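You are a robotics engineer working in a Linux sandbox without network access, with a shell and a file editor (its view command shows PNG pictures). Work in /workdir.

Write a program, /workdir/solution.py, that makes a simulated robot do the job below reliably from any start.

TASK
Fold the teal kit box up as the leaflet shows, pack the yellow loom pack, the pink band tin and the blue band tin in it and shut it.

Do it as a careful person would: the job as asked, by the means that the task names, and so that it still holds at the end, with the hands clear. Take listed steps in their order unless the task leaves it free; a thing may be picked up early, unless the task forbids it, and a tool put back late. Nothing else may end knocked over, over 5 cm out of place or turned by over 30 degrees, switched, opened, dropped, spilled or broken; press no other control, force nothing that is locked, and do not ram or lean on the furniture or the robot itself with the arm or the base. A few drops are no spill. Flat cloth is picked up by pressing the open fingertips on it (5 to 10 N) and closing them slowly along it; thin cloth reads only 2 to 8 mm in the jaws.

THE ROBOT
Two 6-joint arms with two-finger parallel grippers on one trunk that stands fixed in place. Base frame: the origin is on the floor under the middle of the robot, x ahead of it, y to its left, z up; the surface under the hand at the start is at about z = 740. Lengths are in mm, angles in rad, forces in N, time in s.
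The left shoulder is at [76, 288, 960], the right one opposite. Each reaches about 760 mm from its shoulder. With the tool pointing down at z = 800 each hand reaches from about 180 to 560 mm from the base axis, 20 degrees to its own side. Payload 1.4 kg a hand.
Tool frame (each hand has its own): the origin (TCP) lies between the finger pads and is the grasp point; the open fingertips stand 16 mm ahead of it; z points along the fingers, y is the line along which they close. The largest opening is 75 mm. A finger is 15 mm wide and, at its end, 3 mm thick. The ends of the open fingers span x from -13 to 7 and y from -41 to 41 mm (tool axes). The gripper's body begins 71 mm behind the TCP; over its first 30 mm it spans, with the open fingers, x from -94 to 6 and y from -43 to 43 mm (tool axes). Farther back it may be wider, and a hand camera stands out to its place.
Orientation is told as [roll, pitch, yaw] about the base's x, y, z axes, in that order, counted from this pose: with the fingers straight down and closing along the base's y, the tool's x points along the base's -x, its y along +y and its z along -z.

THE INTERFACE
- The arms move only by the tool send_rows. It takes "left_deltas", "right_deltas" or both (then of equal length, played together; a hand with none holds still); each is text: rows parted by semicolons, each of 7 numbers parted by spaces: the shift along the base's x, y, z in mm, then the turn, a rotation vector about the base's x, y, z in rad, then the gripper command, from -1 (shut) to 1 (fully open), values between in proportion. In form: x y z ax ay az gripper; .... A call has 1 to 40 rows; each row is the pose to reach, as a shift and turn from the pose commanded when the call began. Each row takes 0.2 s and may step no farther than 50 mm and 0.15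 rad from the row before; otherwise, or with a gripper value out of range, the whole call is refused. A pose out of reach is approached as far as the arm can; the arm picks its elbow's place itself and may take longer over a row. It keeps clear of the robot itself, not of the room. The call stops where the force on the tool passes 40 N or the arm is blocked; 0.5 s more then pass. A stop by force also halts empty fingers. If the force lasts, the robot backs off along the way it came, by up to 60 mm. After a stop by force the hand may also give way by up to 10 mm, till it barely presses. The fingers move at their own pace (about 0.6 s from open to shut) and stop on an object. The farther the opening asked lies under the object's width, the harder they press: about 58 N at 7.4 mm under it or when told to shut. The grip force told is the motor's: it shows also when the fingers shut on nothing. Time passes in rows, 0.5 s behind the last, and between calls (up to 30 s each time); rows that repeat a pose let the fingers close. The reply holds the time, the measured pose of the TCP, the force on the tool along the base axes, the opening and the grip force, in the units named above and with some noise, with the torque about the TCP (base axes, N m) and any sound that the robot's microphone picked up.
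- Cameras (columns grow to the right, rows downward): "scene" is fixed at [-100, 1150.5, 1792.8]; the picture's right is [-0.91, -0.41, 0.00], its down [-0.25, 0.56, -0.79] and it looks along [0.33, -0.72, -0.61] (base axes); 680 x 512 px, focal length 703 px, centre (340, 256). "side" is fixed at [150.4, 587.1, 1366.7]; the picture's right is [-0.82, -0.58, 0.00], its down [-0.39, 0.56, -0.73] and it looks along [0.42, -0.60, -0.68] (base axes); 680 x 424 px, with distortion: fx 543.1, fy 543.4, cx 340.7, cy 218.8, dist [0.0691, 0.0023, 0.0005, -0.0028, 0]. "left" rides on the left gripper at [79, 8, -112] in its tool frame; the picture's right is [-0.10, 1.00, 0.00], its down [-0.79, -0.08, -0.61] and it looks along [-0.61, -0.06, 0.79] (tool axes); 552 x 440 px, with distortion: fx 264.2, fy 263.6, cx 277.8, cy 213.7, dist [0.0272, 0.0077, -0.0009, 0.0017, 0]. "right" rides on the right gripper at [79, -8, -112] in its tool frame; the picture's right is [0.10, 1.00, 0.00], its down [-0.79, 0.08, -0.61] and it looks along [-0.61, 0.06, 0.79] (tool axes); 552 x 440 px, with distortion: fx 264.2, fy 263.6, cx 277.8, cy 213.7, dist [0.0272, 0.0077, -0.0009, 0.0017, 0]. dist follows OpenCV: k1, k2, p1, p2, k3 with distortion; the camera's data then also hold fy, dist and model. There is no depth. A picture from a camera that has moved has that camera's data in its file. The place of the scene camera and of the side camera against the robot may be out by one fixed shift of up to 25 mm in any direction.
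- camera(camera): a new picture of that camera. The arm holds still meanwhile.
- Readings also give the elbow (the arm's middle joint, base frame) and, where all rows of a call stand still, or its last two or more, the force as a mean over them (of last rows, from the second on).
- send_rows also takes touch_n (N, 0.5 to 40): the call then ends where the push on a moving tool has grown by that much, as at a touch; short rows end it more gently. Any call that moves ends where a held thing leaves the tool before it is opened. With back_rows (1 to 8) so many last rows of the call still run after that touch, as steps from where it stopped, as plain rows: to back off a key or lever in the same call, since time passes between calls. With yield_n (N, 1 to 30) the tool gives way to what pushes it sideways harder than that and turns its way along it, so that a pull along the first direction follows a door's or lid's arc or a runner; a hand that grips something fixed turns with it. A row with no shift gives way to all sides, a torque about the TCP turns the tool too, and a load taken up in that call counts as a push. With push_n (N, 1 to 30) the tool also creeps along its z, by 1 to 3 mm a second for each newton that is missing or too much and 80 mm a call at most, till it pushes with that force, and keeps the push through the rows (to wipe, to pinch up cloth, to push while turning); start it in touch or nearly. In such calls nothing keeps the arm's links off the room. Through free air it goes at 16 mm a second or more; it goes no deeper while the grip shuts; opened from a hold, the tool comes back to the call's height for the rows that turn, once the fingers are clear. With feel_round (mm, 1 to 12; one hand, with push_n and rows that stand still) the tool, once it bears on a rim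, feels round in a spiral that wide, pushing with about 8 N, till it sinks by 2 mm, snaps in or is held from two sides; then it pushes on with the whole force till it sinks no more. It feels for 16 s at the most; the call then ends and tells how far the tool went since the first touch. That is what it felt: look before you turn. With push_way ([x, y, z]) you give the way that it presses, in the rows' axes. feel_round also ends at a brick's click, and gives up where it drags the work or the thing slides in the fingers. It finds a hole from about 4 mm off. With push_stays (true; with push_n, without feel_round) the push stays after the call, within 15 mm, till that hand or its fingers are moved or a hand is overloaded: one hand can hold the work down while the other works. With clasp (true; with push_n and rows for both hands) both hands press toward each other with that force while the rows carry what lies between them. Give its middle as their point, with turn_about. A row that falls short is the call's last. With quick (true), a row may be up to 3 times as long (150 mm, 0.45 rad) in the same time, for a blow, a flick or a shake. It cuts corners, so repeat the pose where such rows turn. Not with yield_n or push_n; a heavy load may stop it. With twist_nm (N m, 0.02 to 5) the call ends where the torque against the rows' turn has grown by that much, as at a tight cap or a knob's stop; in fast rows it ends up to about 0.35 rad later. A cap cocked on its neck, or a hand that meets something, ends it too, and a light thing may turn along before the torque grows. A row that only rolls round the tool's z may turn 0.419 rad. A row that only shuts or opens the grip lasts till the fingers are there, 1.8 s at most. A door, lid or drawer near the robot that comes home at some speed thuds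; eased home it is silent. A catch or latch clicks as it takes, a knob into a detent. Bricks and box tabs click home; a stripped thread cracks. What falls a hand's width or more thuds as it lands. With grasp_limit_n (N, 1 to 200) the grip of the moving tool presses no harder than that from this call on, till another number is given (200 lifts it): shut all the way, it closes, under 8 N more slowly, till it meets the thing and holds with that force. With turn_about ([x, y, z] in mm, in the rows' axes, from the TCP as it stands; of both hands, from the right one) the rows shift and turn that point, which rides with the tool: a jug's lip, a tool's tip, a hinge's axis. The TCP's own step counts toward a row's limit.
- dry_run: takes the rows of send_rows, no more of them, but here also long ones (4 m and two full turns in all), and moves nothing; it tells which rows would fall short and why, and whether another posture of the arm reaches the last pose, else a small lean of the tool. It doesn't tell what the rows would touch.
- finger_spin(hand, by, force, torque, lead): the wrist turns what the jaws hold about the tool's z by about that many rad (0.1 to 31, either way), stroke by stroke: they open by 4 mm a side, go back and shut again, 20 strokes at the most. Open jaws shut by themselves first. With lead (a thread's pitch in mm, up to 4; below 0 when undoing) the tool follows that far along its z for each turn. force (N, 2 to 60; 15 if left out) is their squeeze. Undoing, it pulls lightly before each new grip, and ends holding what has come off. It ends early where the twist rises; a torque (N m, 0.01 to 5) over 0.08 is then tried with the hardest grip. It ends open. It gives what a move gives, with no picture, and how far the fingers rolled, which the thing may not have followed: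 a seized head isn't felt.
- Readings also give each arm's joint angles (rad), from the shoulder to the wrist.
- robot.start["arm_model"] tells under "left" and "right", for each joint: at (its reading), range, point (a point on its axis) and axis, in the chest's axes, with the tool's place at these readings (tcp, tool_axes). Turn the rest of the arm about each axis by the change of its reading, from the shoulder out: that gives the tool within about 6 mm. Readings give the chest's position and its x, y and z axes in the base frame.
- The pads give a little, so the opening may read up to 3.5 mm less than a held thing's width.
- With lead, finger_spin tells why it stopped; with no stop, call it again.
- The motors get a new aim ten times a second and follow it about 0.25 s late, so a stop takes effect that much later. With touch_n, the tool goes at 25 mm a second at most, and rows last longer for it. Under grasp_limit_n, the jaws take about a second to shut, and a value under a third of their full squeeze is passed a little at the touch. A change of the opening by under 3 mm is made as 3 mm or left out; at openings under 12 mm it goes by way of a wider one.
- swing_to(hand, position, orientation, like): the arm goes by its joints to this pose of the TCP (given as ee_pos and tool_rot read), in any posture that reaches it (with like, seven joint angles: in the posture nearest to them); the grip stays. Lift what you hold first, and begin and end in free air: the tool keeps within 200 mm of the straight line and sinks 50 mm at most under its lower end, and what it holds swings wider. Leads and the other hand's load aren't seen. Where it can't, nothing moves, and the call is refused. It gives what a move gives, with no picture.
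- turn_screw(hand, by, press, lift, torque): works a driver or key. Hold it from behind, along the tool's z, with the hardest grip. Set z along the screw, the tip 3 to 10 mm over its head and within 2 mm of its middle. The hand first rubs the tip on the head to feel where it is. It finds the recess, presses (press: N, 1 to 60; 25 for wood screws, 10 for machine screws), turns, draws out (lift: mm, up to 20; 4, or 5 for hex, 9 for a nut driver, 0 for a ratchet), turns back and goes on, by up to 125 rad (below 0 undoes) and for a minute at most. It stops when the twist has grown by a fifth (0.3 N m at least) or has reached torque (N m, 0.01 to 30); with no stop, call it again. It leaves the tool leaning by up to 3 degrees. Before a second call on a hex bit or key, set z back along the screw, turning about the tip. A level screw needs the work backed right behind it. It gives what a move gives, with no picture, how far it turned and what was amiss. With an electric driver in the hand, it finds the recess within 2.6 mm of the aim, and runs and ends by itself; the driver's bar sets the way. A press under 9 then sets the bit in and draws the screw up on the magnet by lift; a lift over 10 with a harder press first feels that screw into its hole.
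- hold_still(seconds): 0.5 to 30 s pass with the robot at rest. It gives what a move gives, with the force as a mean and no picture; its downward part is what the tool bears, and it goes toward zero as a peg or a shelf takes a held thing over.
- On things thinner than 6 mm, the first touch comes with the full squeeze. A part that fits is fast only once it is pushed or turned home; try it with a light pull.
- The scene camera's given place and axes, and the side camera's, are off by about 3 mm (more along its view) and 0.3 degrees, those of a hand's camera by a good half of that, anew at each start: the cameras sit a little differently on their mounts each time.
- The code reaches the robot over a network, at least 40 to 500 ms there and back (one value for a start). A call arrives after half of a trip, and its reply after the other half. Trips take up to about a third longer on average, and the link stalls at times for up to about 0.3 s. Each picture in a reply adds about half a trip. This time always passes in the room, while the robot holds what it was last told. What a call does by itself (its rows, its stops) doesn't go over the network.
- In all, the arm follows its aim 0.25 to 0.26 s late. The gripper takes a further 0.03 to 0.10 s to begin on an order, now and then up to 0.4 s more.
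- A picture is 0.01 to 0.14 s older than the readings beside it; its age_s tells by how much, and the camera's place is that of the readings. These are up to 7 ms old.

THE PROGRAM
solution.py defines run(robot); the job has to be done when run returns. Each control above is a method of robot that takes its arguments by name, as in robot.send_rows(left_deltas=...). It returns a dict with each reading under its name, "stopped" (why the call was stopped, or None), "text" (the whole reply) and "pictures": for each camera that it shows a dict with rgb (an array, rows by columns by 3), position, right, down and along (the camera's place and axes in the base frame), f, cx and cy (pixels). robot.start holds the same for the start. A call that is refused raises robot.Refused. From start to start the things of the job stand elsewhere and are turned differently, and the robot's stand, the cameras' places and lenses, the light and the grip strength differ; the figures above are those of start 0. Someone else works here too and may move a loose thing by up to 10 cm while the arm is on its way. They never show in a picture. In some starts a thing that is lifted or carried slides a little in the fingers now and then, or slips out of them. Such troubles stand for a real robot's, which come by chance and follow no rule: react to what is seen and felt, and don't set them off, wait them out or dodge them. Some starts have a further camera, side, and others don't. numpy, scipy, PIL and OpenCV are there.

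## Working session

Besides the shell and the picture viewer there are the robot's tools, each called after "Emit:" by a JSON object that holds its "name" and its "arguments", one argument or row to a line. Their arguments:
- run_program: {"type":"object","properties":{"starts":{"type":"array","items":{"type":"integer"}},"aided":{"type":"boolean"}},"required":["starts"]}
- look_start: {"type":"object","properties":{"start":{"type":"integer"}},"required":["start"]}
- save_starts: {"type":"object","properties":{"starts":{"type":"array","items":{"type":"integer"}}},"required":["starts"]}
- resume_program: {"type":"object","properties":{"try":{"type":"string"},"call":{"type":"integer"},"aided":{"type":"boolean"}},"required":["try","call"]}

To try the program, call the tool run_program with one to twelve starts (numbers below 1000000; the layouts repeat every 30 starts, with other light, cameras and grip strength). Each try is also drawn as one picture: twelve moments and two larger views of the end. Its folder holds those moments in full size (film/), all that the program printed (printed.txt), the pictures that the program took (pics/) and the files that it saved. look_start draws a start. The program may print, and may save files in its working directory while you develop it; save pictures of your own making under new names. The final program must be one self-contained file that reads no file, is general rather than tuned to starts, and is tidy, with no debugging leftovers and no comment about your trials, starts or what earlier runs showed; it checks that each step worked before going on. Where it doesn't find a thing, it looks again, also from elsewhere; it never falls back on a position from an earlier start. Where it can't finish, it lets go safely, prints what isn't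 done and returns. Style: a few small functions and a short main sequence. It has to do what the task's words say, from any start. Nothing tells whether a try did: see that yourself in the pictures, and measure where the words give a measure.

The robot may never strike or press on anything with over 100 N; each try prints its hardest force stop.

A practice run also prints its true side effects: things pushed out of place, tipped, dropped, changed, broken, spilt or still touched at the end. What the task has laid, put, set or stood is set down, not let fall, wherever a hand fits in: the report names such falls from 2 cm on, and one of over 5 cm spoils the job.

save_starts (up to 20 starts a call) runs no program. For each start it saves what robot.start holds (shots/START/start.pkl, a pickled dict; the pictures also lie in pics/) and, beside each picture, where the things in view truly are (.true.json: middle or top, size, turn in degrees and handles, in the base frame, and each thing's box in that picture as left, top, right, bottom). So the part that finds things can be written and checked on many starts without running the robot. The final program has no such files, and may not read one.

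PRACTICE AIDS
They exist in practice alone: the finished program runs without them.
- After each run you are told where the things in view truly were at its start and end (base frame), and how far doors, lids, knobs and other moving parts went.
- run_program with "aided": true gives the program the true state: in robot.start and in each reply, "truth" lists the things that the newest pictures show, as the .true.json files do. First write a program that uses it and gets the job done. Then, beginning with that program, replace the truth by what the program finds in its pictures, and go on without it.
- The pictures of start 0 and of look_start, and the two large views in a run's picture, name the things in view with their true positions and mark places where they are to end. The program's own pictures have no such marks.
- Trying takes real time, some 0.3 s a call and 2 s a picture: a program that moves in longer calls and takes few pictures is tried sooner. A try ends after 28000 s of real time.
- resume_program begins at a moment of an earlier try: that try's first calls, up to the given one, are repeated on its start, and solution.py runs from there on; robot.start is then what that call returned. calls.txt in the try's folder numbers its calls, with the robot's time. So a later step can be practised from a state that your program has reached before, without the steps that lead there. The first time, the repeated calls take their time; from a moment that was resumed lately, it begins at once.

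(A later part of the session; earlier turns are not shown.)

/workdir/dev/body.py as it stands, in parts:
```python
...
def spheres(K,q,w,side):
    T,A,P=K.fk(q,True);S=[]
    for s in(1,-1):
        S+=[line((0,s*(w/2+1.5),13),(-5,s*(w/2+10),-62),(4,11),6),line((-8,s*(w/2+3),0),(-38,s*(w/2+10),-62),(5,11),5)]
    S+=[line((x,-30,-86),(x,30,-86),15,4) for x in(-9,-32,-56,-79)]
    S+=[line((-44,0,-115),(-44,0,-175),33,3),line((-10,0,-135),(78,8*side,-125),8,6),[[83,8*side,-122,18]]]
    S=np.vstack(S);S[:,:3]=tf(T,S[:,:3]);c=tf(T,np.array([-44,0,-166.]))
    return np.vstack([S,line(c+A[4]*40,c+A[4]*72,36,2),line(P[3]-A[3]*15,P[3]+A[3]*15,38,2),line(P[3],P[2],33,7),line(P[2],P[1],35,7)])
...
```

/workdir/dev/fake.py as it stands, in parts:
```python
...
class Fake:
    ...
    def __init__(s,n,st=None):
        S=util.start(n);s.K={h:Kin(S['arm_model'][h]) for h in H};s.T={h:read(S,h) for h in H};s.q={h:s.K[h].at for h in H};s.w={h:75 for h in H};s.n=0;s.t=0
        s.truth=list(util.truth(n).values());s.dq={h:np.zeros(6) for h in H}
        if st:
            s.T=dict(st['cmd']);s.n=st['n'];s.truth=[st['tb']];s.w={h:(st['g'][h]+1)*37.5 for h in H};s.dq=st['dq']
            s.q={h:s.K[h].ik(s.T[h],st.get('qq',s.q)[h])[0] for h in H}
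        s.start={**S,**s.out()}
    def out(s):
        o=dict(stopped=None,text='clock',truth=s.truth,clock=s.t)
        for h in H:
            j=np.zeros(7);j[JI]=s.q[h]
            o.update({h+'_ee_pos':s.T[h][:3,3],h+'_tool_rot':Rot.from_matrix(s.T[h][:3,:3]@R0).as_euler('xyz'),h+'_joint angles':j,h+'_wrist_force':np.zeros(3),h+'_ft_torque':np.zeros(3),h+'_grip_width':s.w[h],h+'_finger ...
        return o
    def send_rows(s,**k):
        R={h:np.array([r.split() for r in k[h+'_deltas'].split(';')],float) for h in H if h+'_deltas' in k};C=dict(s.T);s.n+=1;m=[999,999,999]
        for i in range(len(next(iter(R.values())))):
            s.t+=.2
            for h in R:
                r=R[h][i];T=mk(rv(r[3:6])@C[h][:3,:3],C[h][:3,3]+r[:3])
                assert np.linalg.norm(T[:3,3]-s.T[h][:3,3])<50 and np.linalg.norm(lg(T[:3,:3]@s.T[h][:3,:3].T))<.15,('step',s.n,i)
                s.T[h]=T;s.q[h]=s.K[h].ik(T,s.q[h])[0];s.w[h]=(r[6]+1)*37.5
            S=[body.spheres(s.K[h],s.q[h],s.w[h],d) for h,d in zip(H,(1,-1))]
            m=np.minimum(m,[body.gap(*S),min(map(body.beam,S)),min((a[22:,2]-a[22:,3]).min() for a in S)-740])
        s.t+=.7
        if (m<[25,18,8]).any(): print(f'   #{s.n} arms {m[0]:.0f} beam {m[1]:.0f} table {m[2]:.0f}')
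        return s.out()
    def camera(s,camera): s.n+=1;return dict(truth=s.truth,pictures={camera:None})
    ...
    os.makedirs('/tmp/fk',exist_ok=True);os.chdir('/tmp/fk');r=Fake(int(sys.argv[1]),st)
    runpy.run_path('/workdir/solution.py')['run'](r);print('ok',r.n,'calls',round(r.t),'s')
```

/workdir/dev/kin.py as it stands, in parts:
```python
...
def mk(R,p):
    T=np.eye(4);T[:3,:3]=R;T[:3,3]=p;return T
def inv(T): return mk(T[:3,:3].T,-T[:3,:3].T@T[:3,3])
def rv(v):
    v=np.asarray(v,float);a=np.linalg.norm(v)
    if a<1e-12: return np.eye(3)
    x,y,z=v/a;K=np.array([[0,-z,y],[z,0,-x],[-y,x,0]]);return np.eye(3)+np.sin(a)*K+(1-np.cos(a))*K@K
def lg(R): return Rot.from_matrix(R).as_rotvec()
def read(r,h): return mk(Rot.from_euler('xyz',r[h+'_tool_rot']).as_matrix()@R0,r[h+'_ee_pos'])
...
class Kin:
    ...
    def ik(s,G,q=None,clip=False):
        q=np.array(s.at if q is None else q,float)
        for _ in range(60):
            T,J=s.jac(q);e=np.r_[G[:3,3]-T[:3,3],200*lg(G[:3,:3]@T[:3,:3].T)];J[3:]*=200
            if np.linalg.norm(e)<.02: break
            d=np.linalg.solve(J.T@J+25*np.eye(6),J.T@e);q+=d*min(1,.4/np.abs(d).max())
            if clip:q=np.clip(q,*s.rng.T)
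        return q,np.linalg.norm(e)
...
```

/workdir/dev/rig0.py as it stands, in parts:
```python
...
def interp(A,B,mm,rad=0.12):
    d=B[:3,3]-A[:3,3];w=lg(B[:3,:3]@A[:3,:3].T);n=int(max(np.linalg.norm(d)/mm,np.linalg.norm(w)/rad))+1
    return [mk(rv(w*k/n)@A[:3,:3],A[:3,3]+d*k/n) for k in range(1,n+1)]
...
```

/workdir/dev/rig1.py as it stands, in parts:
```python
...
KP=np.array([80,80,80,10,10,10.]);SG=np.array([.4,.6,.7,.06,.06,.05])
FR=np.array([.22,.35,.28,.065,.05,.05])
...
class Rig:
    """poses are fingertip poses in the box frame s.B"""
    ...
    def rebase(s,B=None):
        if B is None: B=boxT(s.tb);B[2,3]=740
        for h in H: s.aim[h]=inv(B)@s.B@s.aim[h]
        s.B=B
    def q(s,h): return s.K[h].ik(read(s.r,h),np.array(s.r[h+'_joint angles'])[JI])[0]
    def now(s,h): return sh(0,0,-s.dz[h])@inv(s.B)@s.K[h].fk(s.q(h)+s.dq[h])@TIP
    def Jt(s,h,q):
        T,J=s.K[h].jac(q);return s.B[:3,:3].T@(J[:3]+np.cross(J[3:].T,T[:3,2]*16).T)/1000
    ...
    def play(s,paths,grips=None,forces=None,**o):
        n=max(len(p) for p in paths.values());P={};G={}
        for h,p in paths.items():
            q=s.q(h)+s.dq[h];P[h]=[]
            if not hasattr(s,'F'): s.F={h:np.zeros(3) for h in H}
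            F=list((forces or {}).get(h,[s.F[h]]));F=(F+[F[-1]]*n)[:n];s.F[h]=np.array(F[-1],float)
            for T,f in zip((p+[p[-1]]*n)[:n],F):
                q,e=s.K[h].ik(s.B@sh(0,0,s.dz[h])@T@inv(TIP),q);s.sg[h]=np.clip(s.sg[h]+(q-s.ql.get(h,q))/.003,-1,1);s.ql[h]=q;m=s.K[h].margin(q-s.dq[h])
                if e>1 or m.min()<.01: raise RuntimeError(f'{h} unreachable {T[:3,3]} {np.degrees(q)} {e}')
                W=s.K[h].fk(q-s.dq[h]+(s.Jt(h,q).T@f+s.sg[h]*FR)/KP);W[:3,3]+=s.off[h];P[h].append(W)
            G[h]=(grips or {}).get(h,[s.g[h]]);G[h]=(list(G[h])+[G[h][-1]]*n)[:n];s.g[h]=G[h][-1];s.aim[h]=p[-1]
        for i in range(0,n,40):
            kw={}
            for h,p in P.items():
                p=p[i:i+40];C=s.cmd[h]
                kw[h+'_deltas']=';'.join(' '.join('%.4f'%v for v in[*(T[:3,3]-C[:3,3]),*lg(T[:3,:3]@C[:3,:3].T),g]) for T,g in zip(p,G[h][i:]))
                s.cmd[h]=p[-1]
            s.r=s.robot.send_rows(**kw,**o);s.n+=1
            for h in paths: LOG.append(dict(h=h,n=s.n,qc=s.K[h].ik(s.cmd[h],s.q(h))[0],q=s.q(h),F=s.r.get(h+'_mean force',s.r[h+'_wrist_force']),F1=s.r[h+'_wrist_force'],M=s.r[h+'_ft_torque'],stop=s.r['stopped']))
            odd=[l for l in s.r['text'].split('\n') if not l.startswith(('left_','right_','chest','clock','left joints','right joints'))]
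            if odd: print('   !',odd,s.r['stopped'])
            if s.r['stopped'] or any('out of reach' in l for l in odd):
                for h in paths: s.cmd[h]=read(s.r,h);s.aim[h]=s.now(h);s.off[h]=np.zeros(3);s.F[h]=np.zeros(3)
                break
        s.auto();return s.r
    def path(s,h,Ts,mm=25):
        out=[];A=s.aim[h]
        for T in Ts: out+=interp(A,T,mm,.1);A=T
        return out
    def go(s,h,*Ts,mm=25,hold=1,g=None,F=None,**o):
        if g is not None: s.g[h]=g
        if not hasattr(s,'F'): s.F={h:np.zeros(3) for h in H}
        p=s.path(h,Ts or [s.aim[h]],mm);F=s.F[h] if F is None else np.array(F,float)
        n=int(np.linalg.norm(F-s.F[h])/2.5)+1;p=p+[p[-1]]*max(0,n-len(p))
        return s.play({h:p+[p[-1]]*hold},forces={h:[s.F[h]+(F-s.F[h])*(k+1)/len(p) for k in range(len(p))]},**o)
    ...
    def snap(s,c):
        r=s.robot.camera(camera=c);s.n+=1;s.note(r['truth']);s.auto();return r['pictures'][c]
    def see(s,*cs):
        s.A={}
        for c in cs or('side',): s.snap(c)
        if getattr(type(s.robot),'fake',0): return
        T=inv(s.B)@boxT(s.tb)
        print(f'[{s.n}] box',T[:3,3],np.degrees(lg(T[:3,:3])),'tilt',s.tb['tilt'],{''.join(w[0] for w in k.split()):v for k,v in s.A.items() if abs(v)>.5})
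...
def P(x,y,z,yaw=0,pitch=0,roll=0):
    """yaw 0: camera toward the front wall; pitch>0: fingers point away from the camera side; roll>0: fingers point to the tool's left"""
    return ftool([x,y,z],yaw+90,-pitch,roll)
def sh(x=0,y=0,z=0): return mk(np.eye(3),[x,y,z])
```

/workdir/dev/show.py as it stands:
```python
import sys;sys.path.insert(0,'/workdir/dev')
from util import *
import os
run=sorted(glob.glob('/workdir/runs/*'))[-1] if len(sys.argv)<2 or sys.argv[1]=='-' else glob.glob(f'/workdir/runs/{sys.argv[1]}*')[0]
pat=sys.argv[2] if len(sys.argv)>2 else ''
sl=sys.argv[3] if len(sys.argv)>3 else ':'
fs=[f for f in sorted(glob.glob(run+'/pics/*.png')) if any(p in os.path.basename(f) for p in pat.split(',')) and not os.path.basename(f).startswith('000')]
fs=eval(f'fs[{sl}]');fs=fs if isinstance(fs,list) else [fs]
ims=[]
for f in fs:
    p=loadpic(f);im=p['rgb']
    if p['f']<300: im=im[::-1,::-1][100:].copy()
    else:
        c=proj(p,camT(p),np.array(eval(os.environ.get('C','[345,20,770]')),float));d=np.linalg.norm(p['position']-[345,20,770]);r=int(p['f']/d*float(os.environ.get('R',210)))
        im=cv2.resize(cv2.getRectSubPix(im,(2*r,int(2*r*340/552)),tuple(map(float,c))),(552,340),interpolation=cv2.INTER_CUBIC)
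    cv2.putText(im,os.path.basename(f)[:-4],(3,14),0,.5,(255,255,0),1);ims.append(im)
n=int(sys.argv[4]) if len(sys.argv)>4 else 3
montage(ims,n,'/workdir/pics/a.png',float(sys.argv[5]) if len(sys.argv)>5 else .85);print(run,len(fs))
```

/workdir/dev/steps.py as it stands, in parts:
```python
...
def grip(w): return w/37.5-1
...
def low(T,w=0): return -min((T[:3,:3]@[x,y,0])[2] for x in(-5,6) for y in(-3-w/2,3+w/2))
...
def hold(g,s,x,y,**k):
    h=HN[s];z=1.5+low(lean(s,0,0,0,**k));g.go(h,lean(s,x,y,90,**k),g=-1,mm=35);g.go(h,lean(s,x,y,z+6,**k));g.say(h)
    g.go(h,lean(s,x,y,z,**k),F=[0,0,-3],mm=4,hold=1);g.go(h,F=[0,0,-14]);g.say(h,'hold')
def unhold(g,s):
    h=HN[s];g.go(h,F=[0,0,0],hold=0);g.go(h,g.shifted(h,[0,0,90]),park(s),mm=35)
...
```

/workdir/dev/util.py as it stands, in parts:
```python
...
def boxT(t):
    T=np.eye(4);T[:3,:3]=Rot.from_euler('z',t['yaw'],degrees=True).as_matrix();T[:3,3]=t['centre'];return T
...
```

View /workdir/pics/a.png

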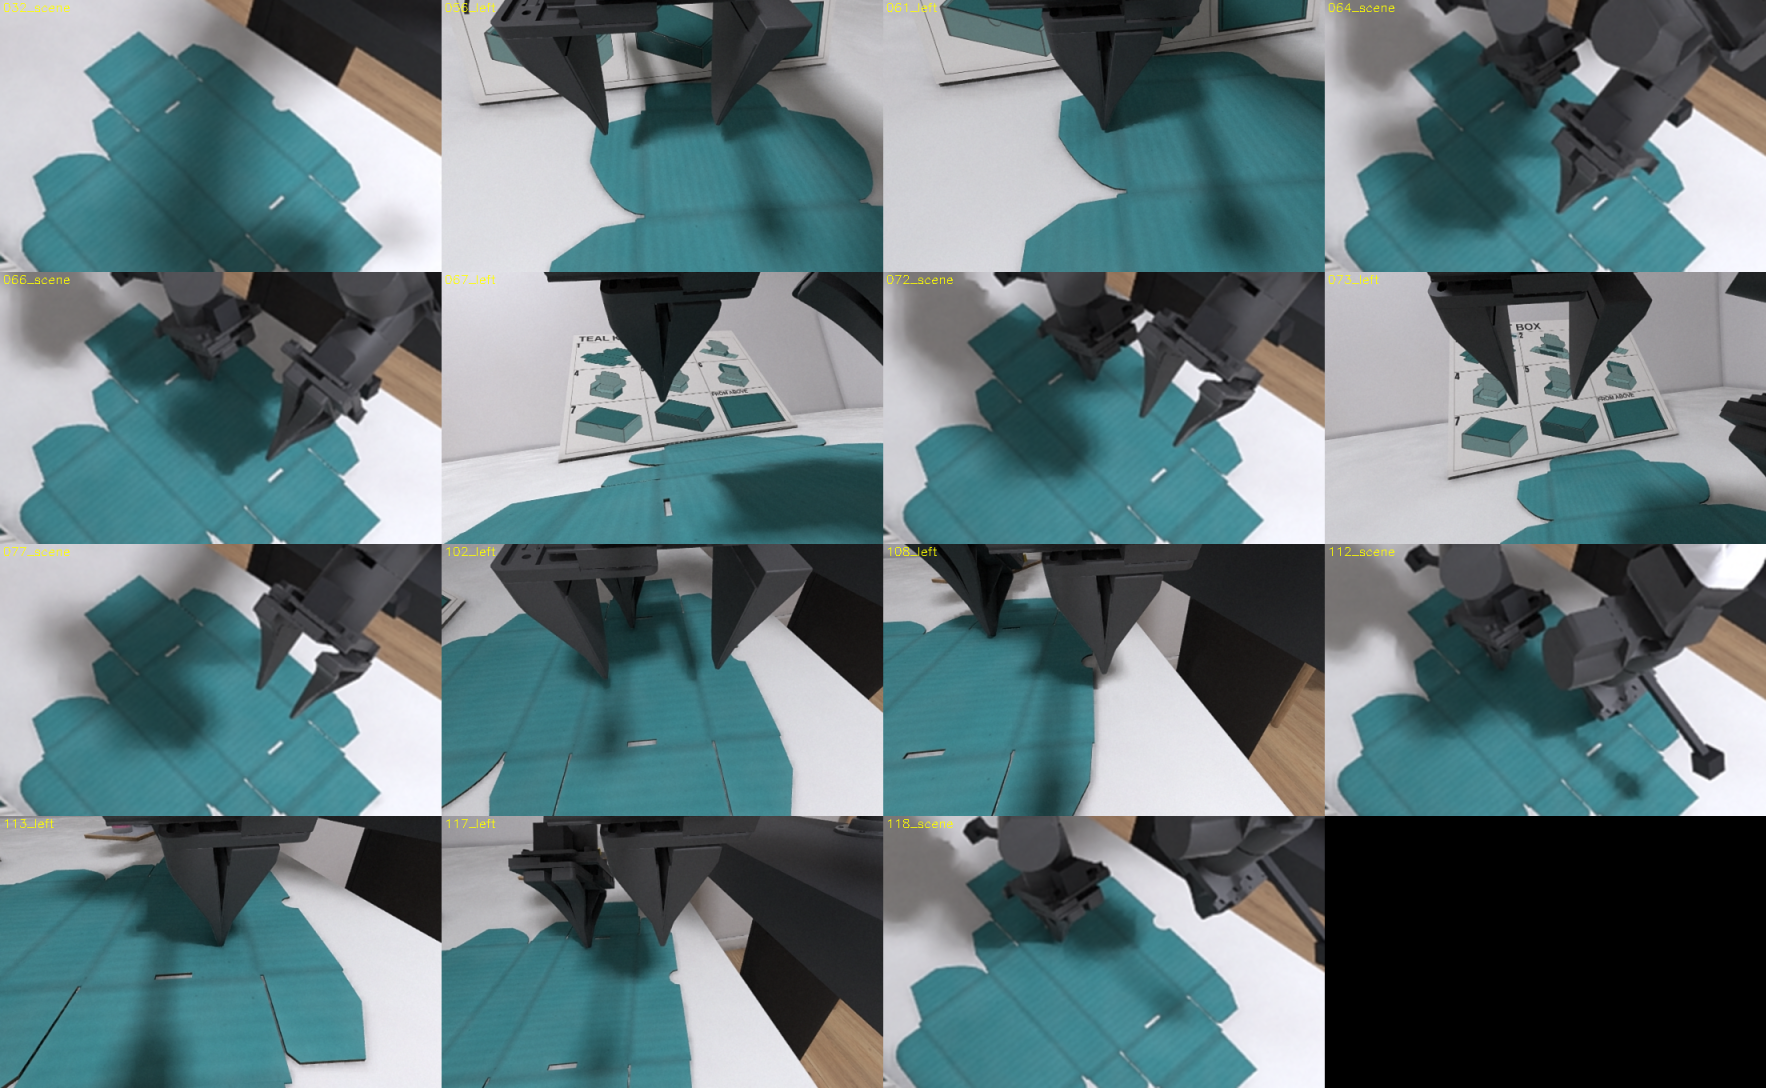

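```bash
cd /workdir; cat > solution.py <<'E'
import sys;sys.path.insert(0,'/workdir/dev')
from steps import *
def run(robot):
    g=Rig(robot,(21,66));h='left';fake=getattr(type(robot),'fake',0)
    g.go('right',F=[0,0,-22])
    def trial(pitch,ln,f,mm,w=75,fz=0.):
        R=P(0,0,0,-90,pitch,ln)@sh(0,w/2);z0=low(R);p=lambda u,z:sh(-40,-101.2-u,z+z0)@R
        g.go(h,p(-12,12),g=grip(w),F=[0,0,0],hold=0)
        g.play({h:[p(-12,4),p(-12,0),p(-12,0),p(-12,9),p(0,12),p(8,9),p(8,4),p(8,0),p(8,-2),p(8,-2)]},forces={h:[[0,0,0],[0,0,-3],[0,0,-3],[0,0,0],[0,0,0],[0,0,0],[0,0,0],[0,0,-1],[0,0,-2]]})
        z=g.now(h)[2,3]-p(0,0)[2,3];n=int(12/mm)
        g.play({h:[p(4,z),p(0,z),p(0,z),p(0,z)]},forces={h:[[0,1,-1.5],[0,2,-1.5],[0,f,-1.5]]});a=g.now(h)[:3,3]-p(0,z)[:3,3]
        g.play({h:[p(0,z)]+[p(-1,z+12*(k+1)/n) for k in range(n)]},forces={h:[[0,f,0],[0,f,fz]]});b=g.now(h)[:3,3]-p(0,z)[:3,3]
        g.snap(h);T=inv(g.B)@boxT(g.tb)
        print(f'p{pitch} l{ln} f{f} v{mm} w{w}: fw',g.A.get('front wall'),f'z{z:.1f}',a,b,T[:2,3])
        g.go(h,p(12,z+14),F=[0,0,0],hold=0);g.go(h,p(12,30),p(-12,30),hold=0)
        if not fake: g.rebase()
    g.go(h,P(-40,-70,70,-90,5),g=1)
    for pitch in(0,10):
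        for f,mm in((2.5,4),(4,4),(7,4),(2.5,12),(4,12),(7,12)): trial(pitch,3,f,mm)
    for f in(2.5,4,7): trial(0,8,f,12)
    for ln in(-20,-14,-7,0): trial(0,ln,4,12,0)
E
python3 dev/fake.py 19 21 66 2>&1 | grep -v fw | tail -4
```

```text
  File "/workdir/dev/fake.py", line 28, in send_rows
    assert np.linalg.norm(T[:3,3]-s.T[h][:3,3])<50 and np.linalg.norm(lg(T[:3,:3]@s.T[h][:3,:3].T))<.15,('step',s.n,i)
           ^^^^^^^^^^^^^^^^^^^^^^^^^^^^^^^^^^^^^^^^^^^^^^^^^^^^^^^^^^^^^^^^^^^^^^^^^^^^^^^^^^^^^^^^^^^^
AssertionError: ('step', 127, 2)
```

```bash
cd /workdir; python3 - <<'E'
s=open('dev/rig1.py').read()
s=s.replace("""        for i in range(0,n,40):
            kw={}""","""        Q={h:[s.cmd[h]] for h in P};G2={h:[] for h in P}
        for i in range(n):
            k=max(len(interp(Q[h][-1],P[h][i],48,.145)) for h in P)
            for h in P:
                A=Q[h][-1];w=lg(P[h][i][:3,:3]@A[:3,:3].T);Q[h]+=[mk(rv(w*j/k)@A[:3,:3],A[:3,3]+(P[h][i][:3,3]-A[:3,3])*j/k) for j in range(1,k+1)];G2[h]+=[G[h][i]]*k
        P={h:Q[h][1:] for h in P};G=G2;n=len(G[h])
        for i in range(0,n,40):
            kw={}""")
open('dev/rig1.py','w').write(s)
E
python3 dev/fake.py 19 21 66 2>&1 | grep -v fw | tail -4
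```

```text
ok 201 calls 171 s
```

Emit:
{"name": "resume_program", "arguments": {
  "try": "021_start19",
  "call": 66,
  "aided": true
}}

```text
start 19: the program ran to its end; ended at 219 s after 135 calls; force stops 1, the hardest at 42 N; side effects: kit box is still touched; picture: runs/022_start19/film.png
truly, at the start (base frame, mm): teal kit box middle [334.0, 22.0, 741.0], turned -115.0 degrees; yellow loom pack middle [396.0, -427.0, 758.0], turned 152.0 degrees; teal kit box inside top [338.0, 20.0, 742.0], turned -115.0 degrees; pink band tin middle [467.0, -295.0, 757.0], turned 152.0 degrees; blue band tin middle [431.0, -361.0, 757.0], turned 152.0 degrees; teal kit box front wall middle [266.0, 53.0, 741.0], turned to 0.0 degrees (shut 90.0, open 0.0); teal kit box right front ear middle [223.0, -43.0, 741.0], turned to -0.0 degrees (shut 90.0, open 0.0); teal kit box right outer wall middle [288.0, -79.0, 741.0], turned to -0.0 degrees (shut 90.0, open 0.0); teal kit box right wall top middle [277.0, -104.0, 741.0], turned to -0.0 degrees (shut 90.0, open 0.0); teal kit box right inner wall middle [265.0, -128.0, 741.0], turned to -0.0 degrees (shut 90.0, open 0.0); teal kit box right back ear middle [358.0, -105.0, 741.0], turned to 0.0 degrees (shut 90.0, open 0.0); teal kit box back wall middle [403.0, -10.0, 741.0], turned to -0.0 degrees (shut 90.0, open 0.0); teal kit box left front ear middle [311.0, 149.0, 741.0], turned to -0.0 degrees (shut 90.0, open 0.0); teal kit box left outer wall middle [381.0, 123.0, 741.0], turned to -0.0 degrees (shut 90.0, open 0.0); party goods board middle [431.0, -361.0, 744.0], turned 152.0 degrees; teal kit box left wall top middle [392.0, 148.0, 741.0], turned to -0.0 degrees (shut 90.0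, open 0.0)
truly, at the end (base frame, mm): teal kit box middle [369.0, 72.0, 741.0], turned -96.0 degrees; yellow loom pack middle [396.0, -427.0, 758.0], turned 152.0 degrees; teal kit box inside top [373.0, 71.0, 742.0], turned -96.0 degrees; pink band tin middle [467.0, -295.0, 757.0], turned 152.0 degrees; blue band tin middle [431.0, -361.0, 757.0], turned 152.0 degrees; teal kit box right outer wall middle [357.0, -39.0, 741.0], turned to 0.0 degrees (shut 90.0, open 0.0); teal kit box front wall middle [294.0, 80.0, 741.0], turned to 0.1 degrees (shut 90.0, open 0.0); teal kit box right wall top middle [354.0, -66.0, 741.0], turned to 0.2 degrees (shut 90.0, open 0.0); teal kit box right back ear middle [432.0, -41.0, 741.0], turned to 0.1 degrees (shut 90.0, open 0.0); teal kit box right front ear middle [284.0, -25.0, 741.0], turned to 0.0 degrees (shut 90.0, open 0.0); teal kit box left front ear middle [307.0, 185.0, 741.0], turned to 0.1 degrees (shut 90.0, open 0.0); teal kit box back wall middle [445.0, 63.0, 741.0], turned to -0.0 degrees (shut 90.0, open 0.0); teal kit box right inner wall middle [351.0, -92.0, 741.0], turned to -0.0 degrees (shut 90.0, open 0.0); teal kit box left outer wall middle [382.0, 182.0, 741.0], turned to 0.0 degrees (shut 90.0, open 0.0); teal kit box left wall top middle [385.0, 209.0, 741.0], turned to 0.1 degrees (shut 90.0, open 0.0); teal kit box right lid wing middle [510.0, -41.0, 741.0], turned to 0.0 degrees (shut 90.0, open 0.0)
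truly, parts that move: teal kit box front wall turns from 90 (shut) to 0 (open) degrees: 0 at the start, 0 to 0.1 on the way, 0.1 at the end; teal kit box right front ear turns from 90 (shut) to 0 (open) degrees: -0 at the start, -0 to -0 on the way, 0 at the end; teal kit box right outer wall turns from 90 (shut) to 0 (open) degrees: -0 at the start, -0 to -0 on the way, 0 at the end; teal kit box right wall top turns from 90 (shut) to 0 (open) degrees: -0 at the start, -0 to 0.2 on the way, 0.2 at the end; teal kit box right inner wall turns from 90 (shut) to 0 (open) degrees: -0 at the start, -0 to -0 on the way, -0 at the end; teal kit box right back ear turns from 90 (shut) to 0 (open) degrees: 0 at the start, 0 to 0.1 on the way, 0.1 at the end; teal kit box back wall turns from 90 (shut) to 0 (open) degrees: -0 at the start, -0 to 0.7 on the way, -0 at the end; teal kit box left front ear turns from 90 (shut) to 0 (open) degrees: -0 at the start, -0 to 0.1 on the way, 0.1 at the end
None
   ! ['left hand out of reach, approached as far as the arm can: row 1 (row 1: the arm would meet the other arm; short by 11.0 mm and 0.07 rad)', 'stops so far: 1, the hardest at 42 N'] None
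   ! ['left hand out of reach, approached as far as the arm can: row 1 (row 1: the arm would meet the other arm; short by 11.0 mm and 0.087 rad)', 'stops so far: 1, the hardest at 42 N'] None
   ! ['left hand out of reach, approached as far as the arm can: row 1 (row 1: the arm would meet the other arm; short by 16.0 mm and 0.105 rad)', 'stops so far: 1, the hardest at 42 N'] None
   ! ['left hand out of reach, approached as far as the arm can: row 1 (row 1: the arm would meet the other arm; short by 15.0 mm and 0.087 rad)', 'stops so far: 1, the hardest at 42 N'] None
   ! ['left hand out of reach, approached as far as the arm can: row 1 (row 1: the arm would meet the other arm; short by 13.0 mm and 0.105 rad)', 'stops so far: 1, the hardest at 42 N'] None
p0 l-7 f4 v12 w0: fw 0.1 z24.6 [-1.6 36.2  0. ] [-1.6 36.2 -0.1] [0. 0.]
   ! ['left hand out of reach, approached as far as the arm can: row 1 (row 1: the arm would meet the other arm; short by 15.0 mm and 0.052 rad)', 'stops so far: 1, the hardest at 42 N'] None
   ! ['left hand out of reach, approached as far as the arm can: row 1 (row 1: the arm would meet the other arm; short by 24.0 mm and 0.105 rad)', 'stops so far: 1, the hardest at 42 N'] None
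   ! ['left hand out of reach, approached as far as the arm can: row 1 (row 1: the arm would meet the other arm; short by 12.0 mm and 0.07 rad)', 'stops so far: 1, the hardest at 42 N'] None
   ! ['left hand out of reach, approached as far as the arm can: row 1 (row 1: the arm would meet the other arm; short by 34.0 mm and 0.14 rad)', 'stops so far: 1, the hardest at 42 N'] None
   ! ['left hand out of reach, approached as far as the arm can: row 1 (row 1: the arm would meet the other arm; short by 34.0 mm and 0.122 rad)', 'stops so far: 1, the hardest at 42 N'] None
   ! ['left hand out of reach, approached as far as the arm can: row 1 (row 1: the arm would meet the other arm; short by 13.0 mm and 0.122 rad)', 'stops so far: 1, the hardest at 42 N'] None
p0 l0 f4 v12 w0: fw 0.1 z24.9 [-1.6 36.2  0. ] [-1.6 36.2  0. ] [0. 0.]
   ! ['stops so far: 1, the hardest at 42 N'] None
   ! ['left hand out of reach, approached as far as the arm can: row 2 (row 2: the arm would meet the other arm; short by 11.0 mm and 0.0 rad)', 'stops so far: 1, the hardest at 42 N'] None
```

```bash
cd /workdir; head -12 runs/022*/printed.txt | cut -c1-260; python3 dev/show.py - left :3 3 .8
```

```text
   ! ['stops so far: 1, the hardest at 42 N', 'stopped in row 3 (left hand): the force on the tool passed its limit at 42 N (the readings are from after the stop) (hand on the other arm); the commanded pose is now the measured one'] stopped in row 3 (left hand
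   ! ['left hand out of reach, approached as far as the arm can: row 1 (row 1: the arm would meet the other arm; short by 11.0 mm and 0.0 rad)', 'stops so far: 1, the hardest at 42 N'] None
   ! ['left hand out of reach, approached as far as the arm can: row 2 (row 2: the arm would meet the other arm; short by 4.0 mm and 0.0 rad)', 'stops so far: 1, the hardest at 42 N'] None
   ! ['left hand out of reach, approached as far as the arm can: row 1 (row 1: the arm would meet the other arm; short by 6.0 mm and 0.017 rad)', 'stops so far: 1, the hardest at 42 N'] None
p0 l3 f2.5 v4 w75: fw 0.1 z62.4 [ 0.6 13.9  0.6] [ 0.6 13.7  0.5] [7.6 4. ]
   ! ['stops so far: 1, the hardest at 42 N'] None
   ! ['left hand out of reach, approached as far as the arm can: row 2 (row 2: the arm would meet the other arm; short by 20.0 mm and 0.0 rad)', 'stops so far: 1, the hardest at 42 N'] None
   ! ['left hand out of reach, approached as far as the arm can: row 1 (row 1: the arm would meet the other arm; short by 26.0 mm and 0.017 rad)', 'stops so far: 1, the hardest at 42 N'] None
   ! ['left hand out of reach, approached as far as the arm can: row 1 (row 1: the arm would meet the other arm; short by 31.0 mm and 0.017 rad)', 'stops so far: 1, the hardest at 42 N'] None
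   ! ['left hand out of reach, approached as far as the arm can: row 1 (row 1: the arm would meet the other arm; short by 9.0 mm and 0.035 rad)', 'stops so far: 1, the hardest at 42 N'] None
   ! ['left hand out of reach, approached as far as the arm can: row 1 (row 1: the arm would meet the other arm; short by 14.0 mm and 0.017 rad)', 'stops so far: 1, the hardest at 42 N'] None
p0 l3 f4 v4 w75: fw 0.1 z58.9 [-5.1 -3.3 -0.1] [-5.2  0.5  4.5] [2.  0.2]
/workdir/runs/022_start19 3
```

View /workdir/pics/a.png

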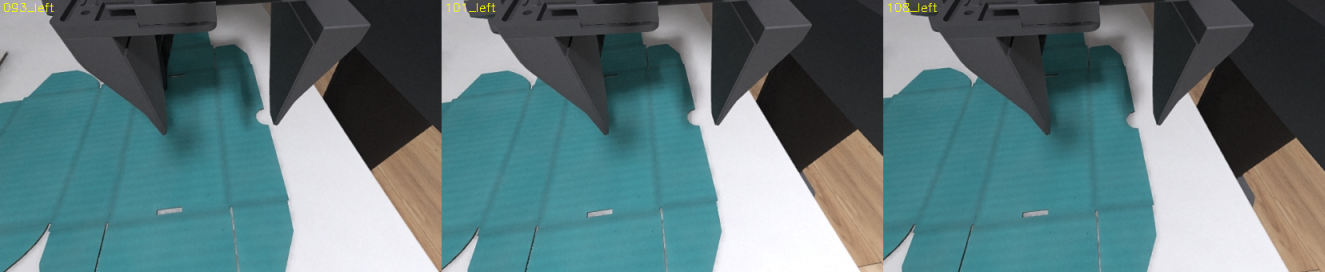

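```bash
cd /workdir; python3 - <<'E'
s=open('dev/rig1.py').read()
s=s.replace("(s.Jt(h,q).T@f+s.sg[h]*FR)/KP)","(s.Jt(h,q).T@f+s.sg[h]*FR)/KP*(not getattr(type(s.robot),'fake',0)))")
s=s.replace("""            if odd: print('   !',odd,s.r['stopped'])
""","""            odd=[l for l in odd if not l.startswith('stops so far')]
            if odd: print('   !',s.n,odd)
            if s.r['stopped'] or any('out of reach' in l for l in odd): s.robot.camera(camera='scene');raise SystemExit
""")
open('dev/rig1.py','w').write(s)
s=open('dev/fake.py').read()
s=s.replace("s.q={h:s.K[h].ik(s.T[h],st.get('qq',s.q)[h])[0] for h in H}","s.q={h:s.K[h].ik(s.T[h],st.get('qq',s.q)[h])[0] for h in H};s.first=True;s.q0=st['qq']")
s=s.replace("s.T[h]=T;s.q[h]=","s.T[h]=T;s.q0.pop(h,0);s.q[h]=").replace("s.truth=list(","s.q0={};s.truth=list(")
s=s.replace("body.spheres(s.K[h],s.q[h],","body.spheres(s.K[h],s.q0.get(h,s.q[h])+s.dq[h],")
open('dev/fake.py','w').write(s)
E
python3 dev/fake.py 19 21 66 2>&1 | grep -v fw | head -5
python3 - <<'E'
s=open('/workdir/solution.py').read()
s=s.replace("g.go('right',F=[0,0,-22])","unhold(g,1);hold(g,1,68,20,pitch=45);g.go('right',F=[0,0,-22]);g.see(h);g.rebase()").replace("sh(-40,","sh(-65,").replace("P(-40,-70,70","P(-65,-70,70")
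open('/workdir/solution.py','w').write(s)
E
echo; python3 dev/fake.py 19 21 66 2>&1 | grep -v fw | head -5
```

```text
   #69 arms -10 beam 80 table 44
   #70 arms -8 beam 72 table 44
   #71 arms 3 beam 79 table 44
   #72 arms -1 beam 80 table 44
   #74 arms 10 beam 67 table 44

   #182 arms 20 beam 84 table 25
   #183 arms 21 beam 88 table 25
   #184 arms 22 beam 92 table 25
   #186 arms 25 beam 80 table 25
   #189 arms 20 beam 73 table 25
```

Emit:
{"name": "resume_program", "arguments": {
  "try": "021_start19",
  "call": 66,
  "aided": true
}}

```text
start 19: the program ran to its end; ended at 274 s after 142 calls; force stops 0; side effects: kit box is still touched; picture: runs/023_start19/film.png
truly, at the start (base frame, mm): teal kit box middle [334.0, 22.0, 741.0], turned -115.0 degrees; yellow loom pack middle [396.0, -427.0, 758.0], turned 152.0 degrees; teal kit box inside top [338.0, 20.0, 742.0], turned -115.0 degrees; pink band tin middle [467.0, -295.0, 757.0], turned 152.0 degrees; blue band tin middle [431.0, -361.0, 757.0], turned 152.0 degrees; teal kit box front wall middle [266.0, 53.0, 741.0], turned to 0.0 degrees (shut 90.0, open 0.0); teal kit box right front ear middle [223.0, -43.0, 741.0], turned to -0.0 degrees (shut 90.0, open 0.0); teal kit box right outer wall middle [288.0, -79.0, 741.0], turned to -0.0 degrees (shut 90.0, open 0.0); teal kit box right wall top middle [277.0, -104.0, 741.0], turned to -0.0 degrees (shut 90.0, open 0.0); teal kit box right inner wall middle [265.0, -128.0, 741.0], turned to -0.0 degrees (shut 90.0, open 0.0); teal kit box right back ear middle [358.0, -105.0, 741.0], turned to 0.0 degrees (shut 90.0, open 0.0); teal kit box back wall middle [403.0, -10.0, 741.0], turned to -0.0 degrees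 (shut 90.0, open 0.0); teal kit box left front ear middle [311.0, 149.0, 741.0], turned to -0.0 degrees (shut 90.0, open 0.0); teal kit box left outer wall middle [381.0, 123.0, 741.0], turned to -0.0 degrees (shut 90.0, open 0.0); party goods board middle [431.0, -361.0, 744.0], turned 152.0 degrees; teal kit box left wall top middle [392.0, 148.0, 741.0], turned to -0.0 degrees (shut 90.0, open 0.0)
truly, at the end (base frame, mm): teal kit box middle [396.0, 70.0, 741.0], turned -126.0 degrees; yellow loom pack middle [396.0, -427.0, 758.0], turned 152.0 degrees; teal kit box inside top [399.0, 68.0, 742.0], turned -126.0 degrees; pink band tin middle [467.0, -295.0, 757.0], turned 152.0 degrees; blue band tin middle [431.0, -361.0, 757.0], turned 152.0 degrees; teal kit box right outer wall middle [331.0, -20.0, 741.0], turned to 0.0 degrees (shut 90.0, open 0.0); teal kit box right wall top middle [315.0, -42.0, 741.0], turned to 0.2 degrees (shut 90.0, open 0.0); teal kit box right back ear middle [395.0, -59.0, 741.0], turned to 0.0 degrees (shut 90.0, open 0.0); teal kit box left front ear middle [397.0, 199.0, 741.0], turned to 0.0 degrees (shut 90.0, open 0.0); teal kit box front wall middle [335.0, 114.0, 741.0], turned to 0.0 degrees (shut 90.0, open 0.0); teal kit box right inner wall middle [299.0, -64.0, 741.0], turned to -0.0 degrees (shut 90.0, open 0.0); teal kit box right front ear middle [274.0, 28.0, 741.0], turned to 0.1 degrees (shut 90.0, open 0.0); teal kit box back wall middle [458.0, 25.0, 741.0], turned to 0.0 degrees (shut 90.0, open 0.0); teal kit box left outer wall middle [461.0, 160.0, 741.0], turned to 0.0 degrees (shut 90.0, open 0.0); teal kit box left wall top middle [477.0, 182.0, 741.0], turned to 0.1 degrees (shut 90.0, open 0.0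); teal kit box right lid wing middle [464.0, -97.0, 741.0], turned to 0.0 degrees (shut 90.0, open 0.0)
truly, parts that move: teal kit box front wall turns from 90 (shut) to 0 (open) degrees: 0 at the start, 0 to 1.3 on the way, 0 at the end; teal kit box right front ear turns from 90 (shut) to 0 (open) degrees: -0 at the start, -0 to 0.1 on the way, 0.1 at the end; teal kit box right outer wall turns from 90 (shut) to 0 (open) degrees: -0 at the start, -0 to -0 on the way, 0 at the end; teal kit box right wall top turns from 90 (shut) to 0 (open) degrees: -0 at the start, -0 to 0.2 on the way, 0.2 at the end; teal kit box right inner wall turns from 90 (shut) to 0 (open) degrees: -0 at the start, -0 to -0 on the way, -0 at the end; teal kit box right back ear turns from 90 (shut) to 0 (open) degrees: 0 at the start, 0 to 0 on the way, 0 at the end; teal kit box back wall turns from 90 (shut) to 0 (open) degrees: -0 at the start, -0 to -0 on the way, 0 at the end; teal kit box left front ear turns from 90 (shut) to 0 (open) degrees: -0 at the start, -0 to -0 on the way, 0 at the end
[70]  right aim [68.  20.  11.7] at [66.  19.2 12.6] F [ 0.7 -0.1  0.6]
[72] hold right aim [68.  20.   5.7] at [73.2 11.7 -0.8] F [ -0.3   0.6 -12.4]
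[74] box [0. 0. 1.] [0. 0. 0.] tilt 0 {}
p0 l3 f2.5 v4 w75: fw 0.7 z-1.4 [1.4 3.6 0.9] [ 5.1 16.1 15.1] [0. 0.]
p0 l3 f4 v4 w75: fw 0.2 z-1.4 [2.6 4.5 1.1] [ 5.5 22.4 17.4] [-0.1  1. ]
p0 l3 f7 v4 w75: fw 0.3 z-1.5 [-1.9 12.6  2.5] [14.3 52.1 26.3] [0.  7.1]
p0 l3 f2.5 v12 w75: fw 1.1 z-1.6 [1.3 3.4 1.2] [ 3.3 12.7 13.6] [0. 0.]
p0 l3 f4 v12 w75: fw -0.0 z-1.3 [1.  4.4 0.9] [ 4.7 16.8 14.5] [-0.2  1. ]
p0 l3 f7 v12 w75: fw -0.0 z-1.5 [-2.7 12.7  2.8] [ 7.7 42.3 23.6] [-0.6  7. ]
p10 l3 f2.5 v4 w75: fw 1.3 z-1.8 [0.3 2.4 0.7] [ 2.7 18.8 18.3] [0. 0.]
p10 l3 f4 v4 w75: fw 1.2 z-2.0 [0.4 5.2 1.1] [ 5.1 32.2 21.3] [-0.6  1.9]
p10 l3 f7 v4 w75: fw 0.0 z-1.9 [ 7.4 54.5 15.3] [ 7.7 67.2 34.9] [-0.5 11.4]
p10 l3 f2.5 v12 w75: fw 0.4 z-1.1 [-0.1  3.7  1.3] [-0.  19.6 18.5] [0. 0.]
p10 l3 f4 v12 w75: fw 1.1 z-1.3 [0.5 4.  1.3] [-0.4 36.7 23.9] [-0.4  3.1]
p10 l3 f7 v12 w75: fw 0.0 z-1.3 [ 0.8 62.6 19. ] [ 1.4 67.8 35.1] [-0.9  1.8]
p0 l8 f2.5 v12 w75: fw 0.1 z-1.8 [0.9 4.3 2.1] [ 2.2 20.5 19. ] [0.4 1.4]
p0 l8 f4 v12 w75: fw 0.0 z-1.4 [ 1.5 25.2  8.2] [ 1.3 37.7 25.7] [-1.   1.7]
p0 l8 f7 v12 w75: fw 0.0 z-1.4 [ 4.8 60.6 23.4] [ 4.8 67.4 40.3] [0. 0.]
p0 l-20 f4 v12 w0: fw 0.1 z1.7 [ 1.1  3.9 -0.4] [ 0.2 23.8 12.9] [-0.2  2.2]
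p0 l-14 f4 v12 w0: fw 0.5 z1.0 [-0.4  2.9 -0.2] [-1.9 29.1 16. ] [-0.2  2.2]
p0 l-7 f4 v12 w0: fw 0.6 z-0.2 [-1.4  4.6  1.2] [-3.2 29.8 19.4] [-0.8  3. ]
p0 l0 f4 v12 w0: fw -0.0 z-0.6 [-0.2 33.7  7.5] [-1.9 39.2 20.8] [0. 0.]
```

```bash
cd /workdir; cat > solution.py <<'E'
import sys;sys.path.insert(0,'/workdir/dev')
from steps import *
def run(robot):
    g=Rig(robot,(23,74));h='left';fake=getattr(type(robot),'fake',0)
    def trial(name,pitch,ln,f,mm=10,N=3):
        if name=='front wall': R=P(0,0,0,-90,pitch,ln)@sh(0,37.5);n=np.array([0,-1,0.]);e=np.array([-65,-101.2,0])
        else: R=P(0,0,0,0,pitch,-ln)@sh(0,-37.5);n=np.array([-1,0,0.]);e=np.array([-129.8,-70,0])
        z0=low(R);p=lambda u,z:sh(*(e+n*u+[0,0,z+z0]))@R;F=lambda f,z:-n*f+[0,0,z];out=[]
        g.go(h,p(-12,30),g=1,F=[0,0,0],hold=0)
        g.play({h:[p(-12,15),p(-12,4),p(-12,0),p(-12,0),p(-12,9),p(0,12),p(8,9)]},forces={h:[F(0,0),F(0,0),F(0,-3),F(0,-3),F(0,0)]})
        for i in range(N):
            g.play({h:[p(7,4),p(7,0),p(7,-2),p(7,-2)]},forces={h:[F(0,0),F(0,-1),F(0,-1.5)]})
            z=g.now(h)[2,3]-p(0,0)[2,3];k=int(10/mm)
            g.play({h:[p(4,z),p(0,z),p(0,z),p(0,z),p(0,z)]+[p(-1,z+10*(j+1)/k) for j in range(k)]},forces={h:[F(1,-1),F(2,-1),F(2.5,-1),F(2.5,-1),F(f,-.5),F(f,0)]});b=g.now(h)[:3,3]-p(0,z)[:3,3]
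            g.snap(h);a=g.A.get(name);g.go(h,p(10,z+10),F=[0,0,0],hold=0,mm=6)
            if a and a>2: g.snap(h);a=(a,g.A.get(name))
            out.append(f'{a} [{-b@n:.0f},{b[2]:.0f}]')
        print(f'{name[-4:]} p{pitch} l{ln} f{f} v{mm}:',*out)
        g.go(h,p(12,30),hold=0)
        if not fake: g.rebase()
    g.go(h,P(-65,-70,70,-90,5),g=1)
    for pitch in(0,10):
        for f in(.8,1.5,2.2): trial('front wall',pitch,2.5,f)
    g.go(h,P(-95,-70,60,0,5))
    for pitch in(0,15):
        for f in(1,2,3.5): trial('left front ear',pitch,3,f,N=2)
E
python3 dev/fake.py 19 23 74 2>&1 | grep -v ' f[0-9]' | tail -4
```

```text
   #229 arms 113 beam 12 table 21
   #231 arms 118 beam 13 table 21
   #232 arms 123 beam 14 table 21
ok 232 calls 190 s
```

Emit:
{"name": "resume_program", "arguments": {
  "try": "023_start19",
  "call": 74,
  "aided": true
}}

```text
start 19: the program ran to its end; ended at 297 s after 165 calls; force stops 0; side effects: kit box is still touched; picture: runs/024_start19/film.png
truly, at the start (base frame, mm): teal kit box middle [334.0, 22.0, 741.0], turned -115.0 degrees; yellow loom pack middle [396.0, -427.0, 758.0], turned 152.0 degrees; teal kit box inside top [338.0, 20.0, 742.0], turned -115.0 degrees; pink band tin middle [467.0, -295.0, 757.0], turned 152.0 degrees; blue band tin middle [431.0, -361.0, 757.0], turned 152.0 degrees; teal kit box front wall middle [266.0, 53.0, 741.0], turned to 0.0 degrees (shut 90.0, open 0.0); teal kit box right front ear middle [223.0, -43.0, 741.0], turned to -0.0 degrees (shut 90.0, open 0.0); teal kit box right outer wall middle [288.0, -79.0, 741.0], turned to -0.0 degrees (shut 90.0, open 0.0); teal kit box right wall top middle [277.0, -104.0, 741.0], turned to -0.0 degrees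 (shut 90.0, open 0.0); teal kit box right inner wall middle [265.0, -128.0, 741.0], turned to -0.0 degrees (shut 90.0, open 0.0); teal kit box right back ear middle [358.0, -105.0, 741.0], turned to 0.0 degrees (shut 90.0, open 0.0); teal kit box back wall middle [403.0, -10.0, 741.0], turned to -0.0 degrees (shut 90.0, open 0.0); teal kit box left front ear middle [311.0, 149.0, 741.0], turned to -0.0 degrees (shut 90.0, open 0.0); teal kit box left outer wall middle [381.0, 123.0, 741.0], turned to -0.0 degrees (shut 90.0, open 0.0); party goods board middle [431.0, -361.0, 744.0], turned 152.0 degrees; teal kit box left wall top middle [392.0, 148.0, 741.0], turned to -0.0 degrees (shut 90.0, open 0.0)
truly, at the end (base frame, mm): teal kit box middle [354.0, 79.0, 741.0], turned -98.0 degrees; yellow loom pack middle [396.0, -427.0, 758.0], turned 152.0 degrees; teal kit box inside top [358.0, 78.0, 742.0], turned -98.0 degrees; pink band tin middle [467.0, -295.0, 757.0], turned 152.0 degrees; blue band tin middle [431.0, -361.0, 757.0], turned 152.0 degrees; teal kit box right outer wall middle [338.0, -31.0, 741.0], turned to 0.0 degrees (shut 90.0, open 0.0); teal kit box left front ear middle [296.0, 194.0, 741.0], turned to 0.1 degrees (shut 90.0, open 0.0); teal kit box right wall top middle [334.0, -58.0, 741.0], turned to 0.2 degrees (shut 90.0, open 0.0); teal kit box right back ear middle [412.0, -36.0, 741.0], turned to 0.0 degrees (shut 90.0, open 0.0); teal kit box right inner wall middle [330.0, -84.0, 741.0], turned to -0.0 degrees (shut 90.0, open 0.0); teal kit box left outer wall middle [370.0, 189.0, 741.0], turned to -0.0 degrees (shut 90.0, open 0.0); teal kit box right front ear middle [265.0, -15.0, 741.0], turned to 0.0 degrees (shut 90.0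, open 0.0); teal kit box left wall top middle [374.0, 216.0, 741.0], turned to 0.1 degrees (shut 90.0, open 0.0); teal kit box back wall middle [429.0, 68.0, 741.0], turned to 0.0 degrees (shut 90.0, open 0.0); teal kit box left inner wall middle [378.0, 242.0, 741.0], turned to -0.0 degrees (shut 90.0, open 0.0); teal kit box front wall middle [279.0, 90.0, 741.0], turned to 0.0 degrees (shut 90.0, open 0.0)
truly, parts that move: teal kit box front wall turns from 90 (shut) to 0 (open) degrees: 0 at the start, 0 to 1.4 on the way, 0 at the end; teal kit box right front ear turns from 90 (shut) to 0 (open) degrees: -0 at the start, -0 to -0 on the way, 0 at the end; teal kit box right outer wall turns from 90 (shut) to 0 (open) degrees: -0 at the start, -0 to -0 on the way, 0 at the end; teal kit box right wall top turns from 90 (shut) to 0 (open) degrees: -0 at the start, -0 to 0.2 on the way, 0.2 at the end; teal kit box right inner wall turns from 90 (shut) to 0 (open) degrees: -0 at the start, -0 to -0 on the way, -0 at the end; teal kit box right back ear turns from 90 (shut) to 0 (open) degrees: 0 at the start, 0 to 0 on the way, 0 at the end; teal kit box back wall turns from 90 (shut) to 0 (open) degrees: -0 at the start, -0 to -0 on the way, 0 at the end; teal kit box left front ear turns from 90 (shut) to 0 (open) degrees: -0 at the start, -0 to 14.4 on the way, 0.1 at the end
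wall p0 l2.5 f0.8 v10: -0.0 [6,10] 0.1 [7,10] 0.2 [8,10]
wall p0 l2.5 f1.5 v10: 1.2 [9,12] 1.1 [11,13] 1.2 [9,9]
wall p0 l2.5 f2.2 v10: 0.8 [16,14] 0.1 [7,9] 0.3 [14,13]
wall p10 l2.5 f0.8 v10: 0.3 [6,12] 0.3 [8,12] 0.2 [8,13]
wall p10 l2.5 f1.5 v10: 0.2 [13,14] 1.2 [11,13] 1.4 [13,14]
wall p10 l2.5 f2.2 v10: 0.7 [16,14] 0.7 [18,15] 1.3 [13,14]
 ear p0 l3 f1 v10: 0.8 [2,10] (10.1, -0.0) [1,8]
 ear p0 l3 f2 v10: 0.0 [4,11] -0.0 [6,13]
 ear p0 l3 f3.5 v10: (11.9, 0.0) [1,10] (14.4, 0.1) [2,12]
 ear p15 l3 f1 v10: -0.0 [0,10] -0.0 [2,10]
 ear p15 l3 f2 v10: (12.5, 0.1) [0,9] (12.1, 0.0) [0,10]
 ear p15 l3 f3.5 v10: (13.2, 0.1) [1,10] (12.2, 0.1) [1,10]
```

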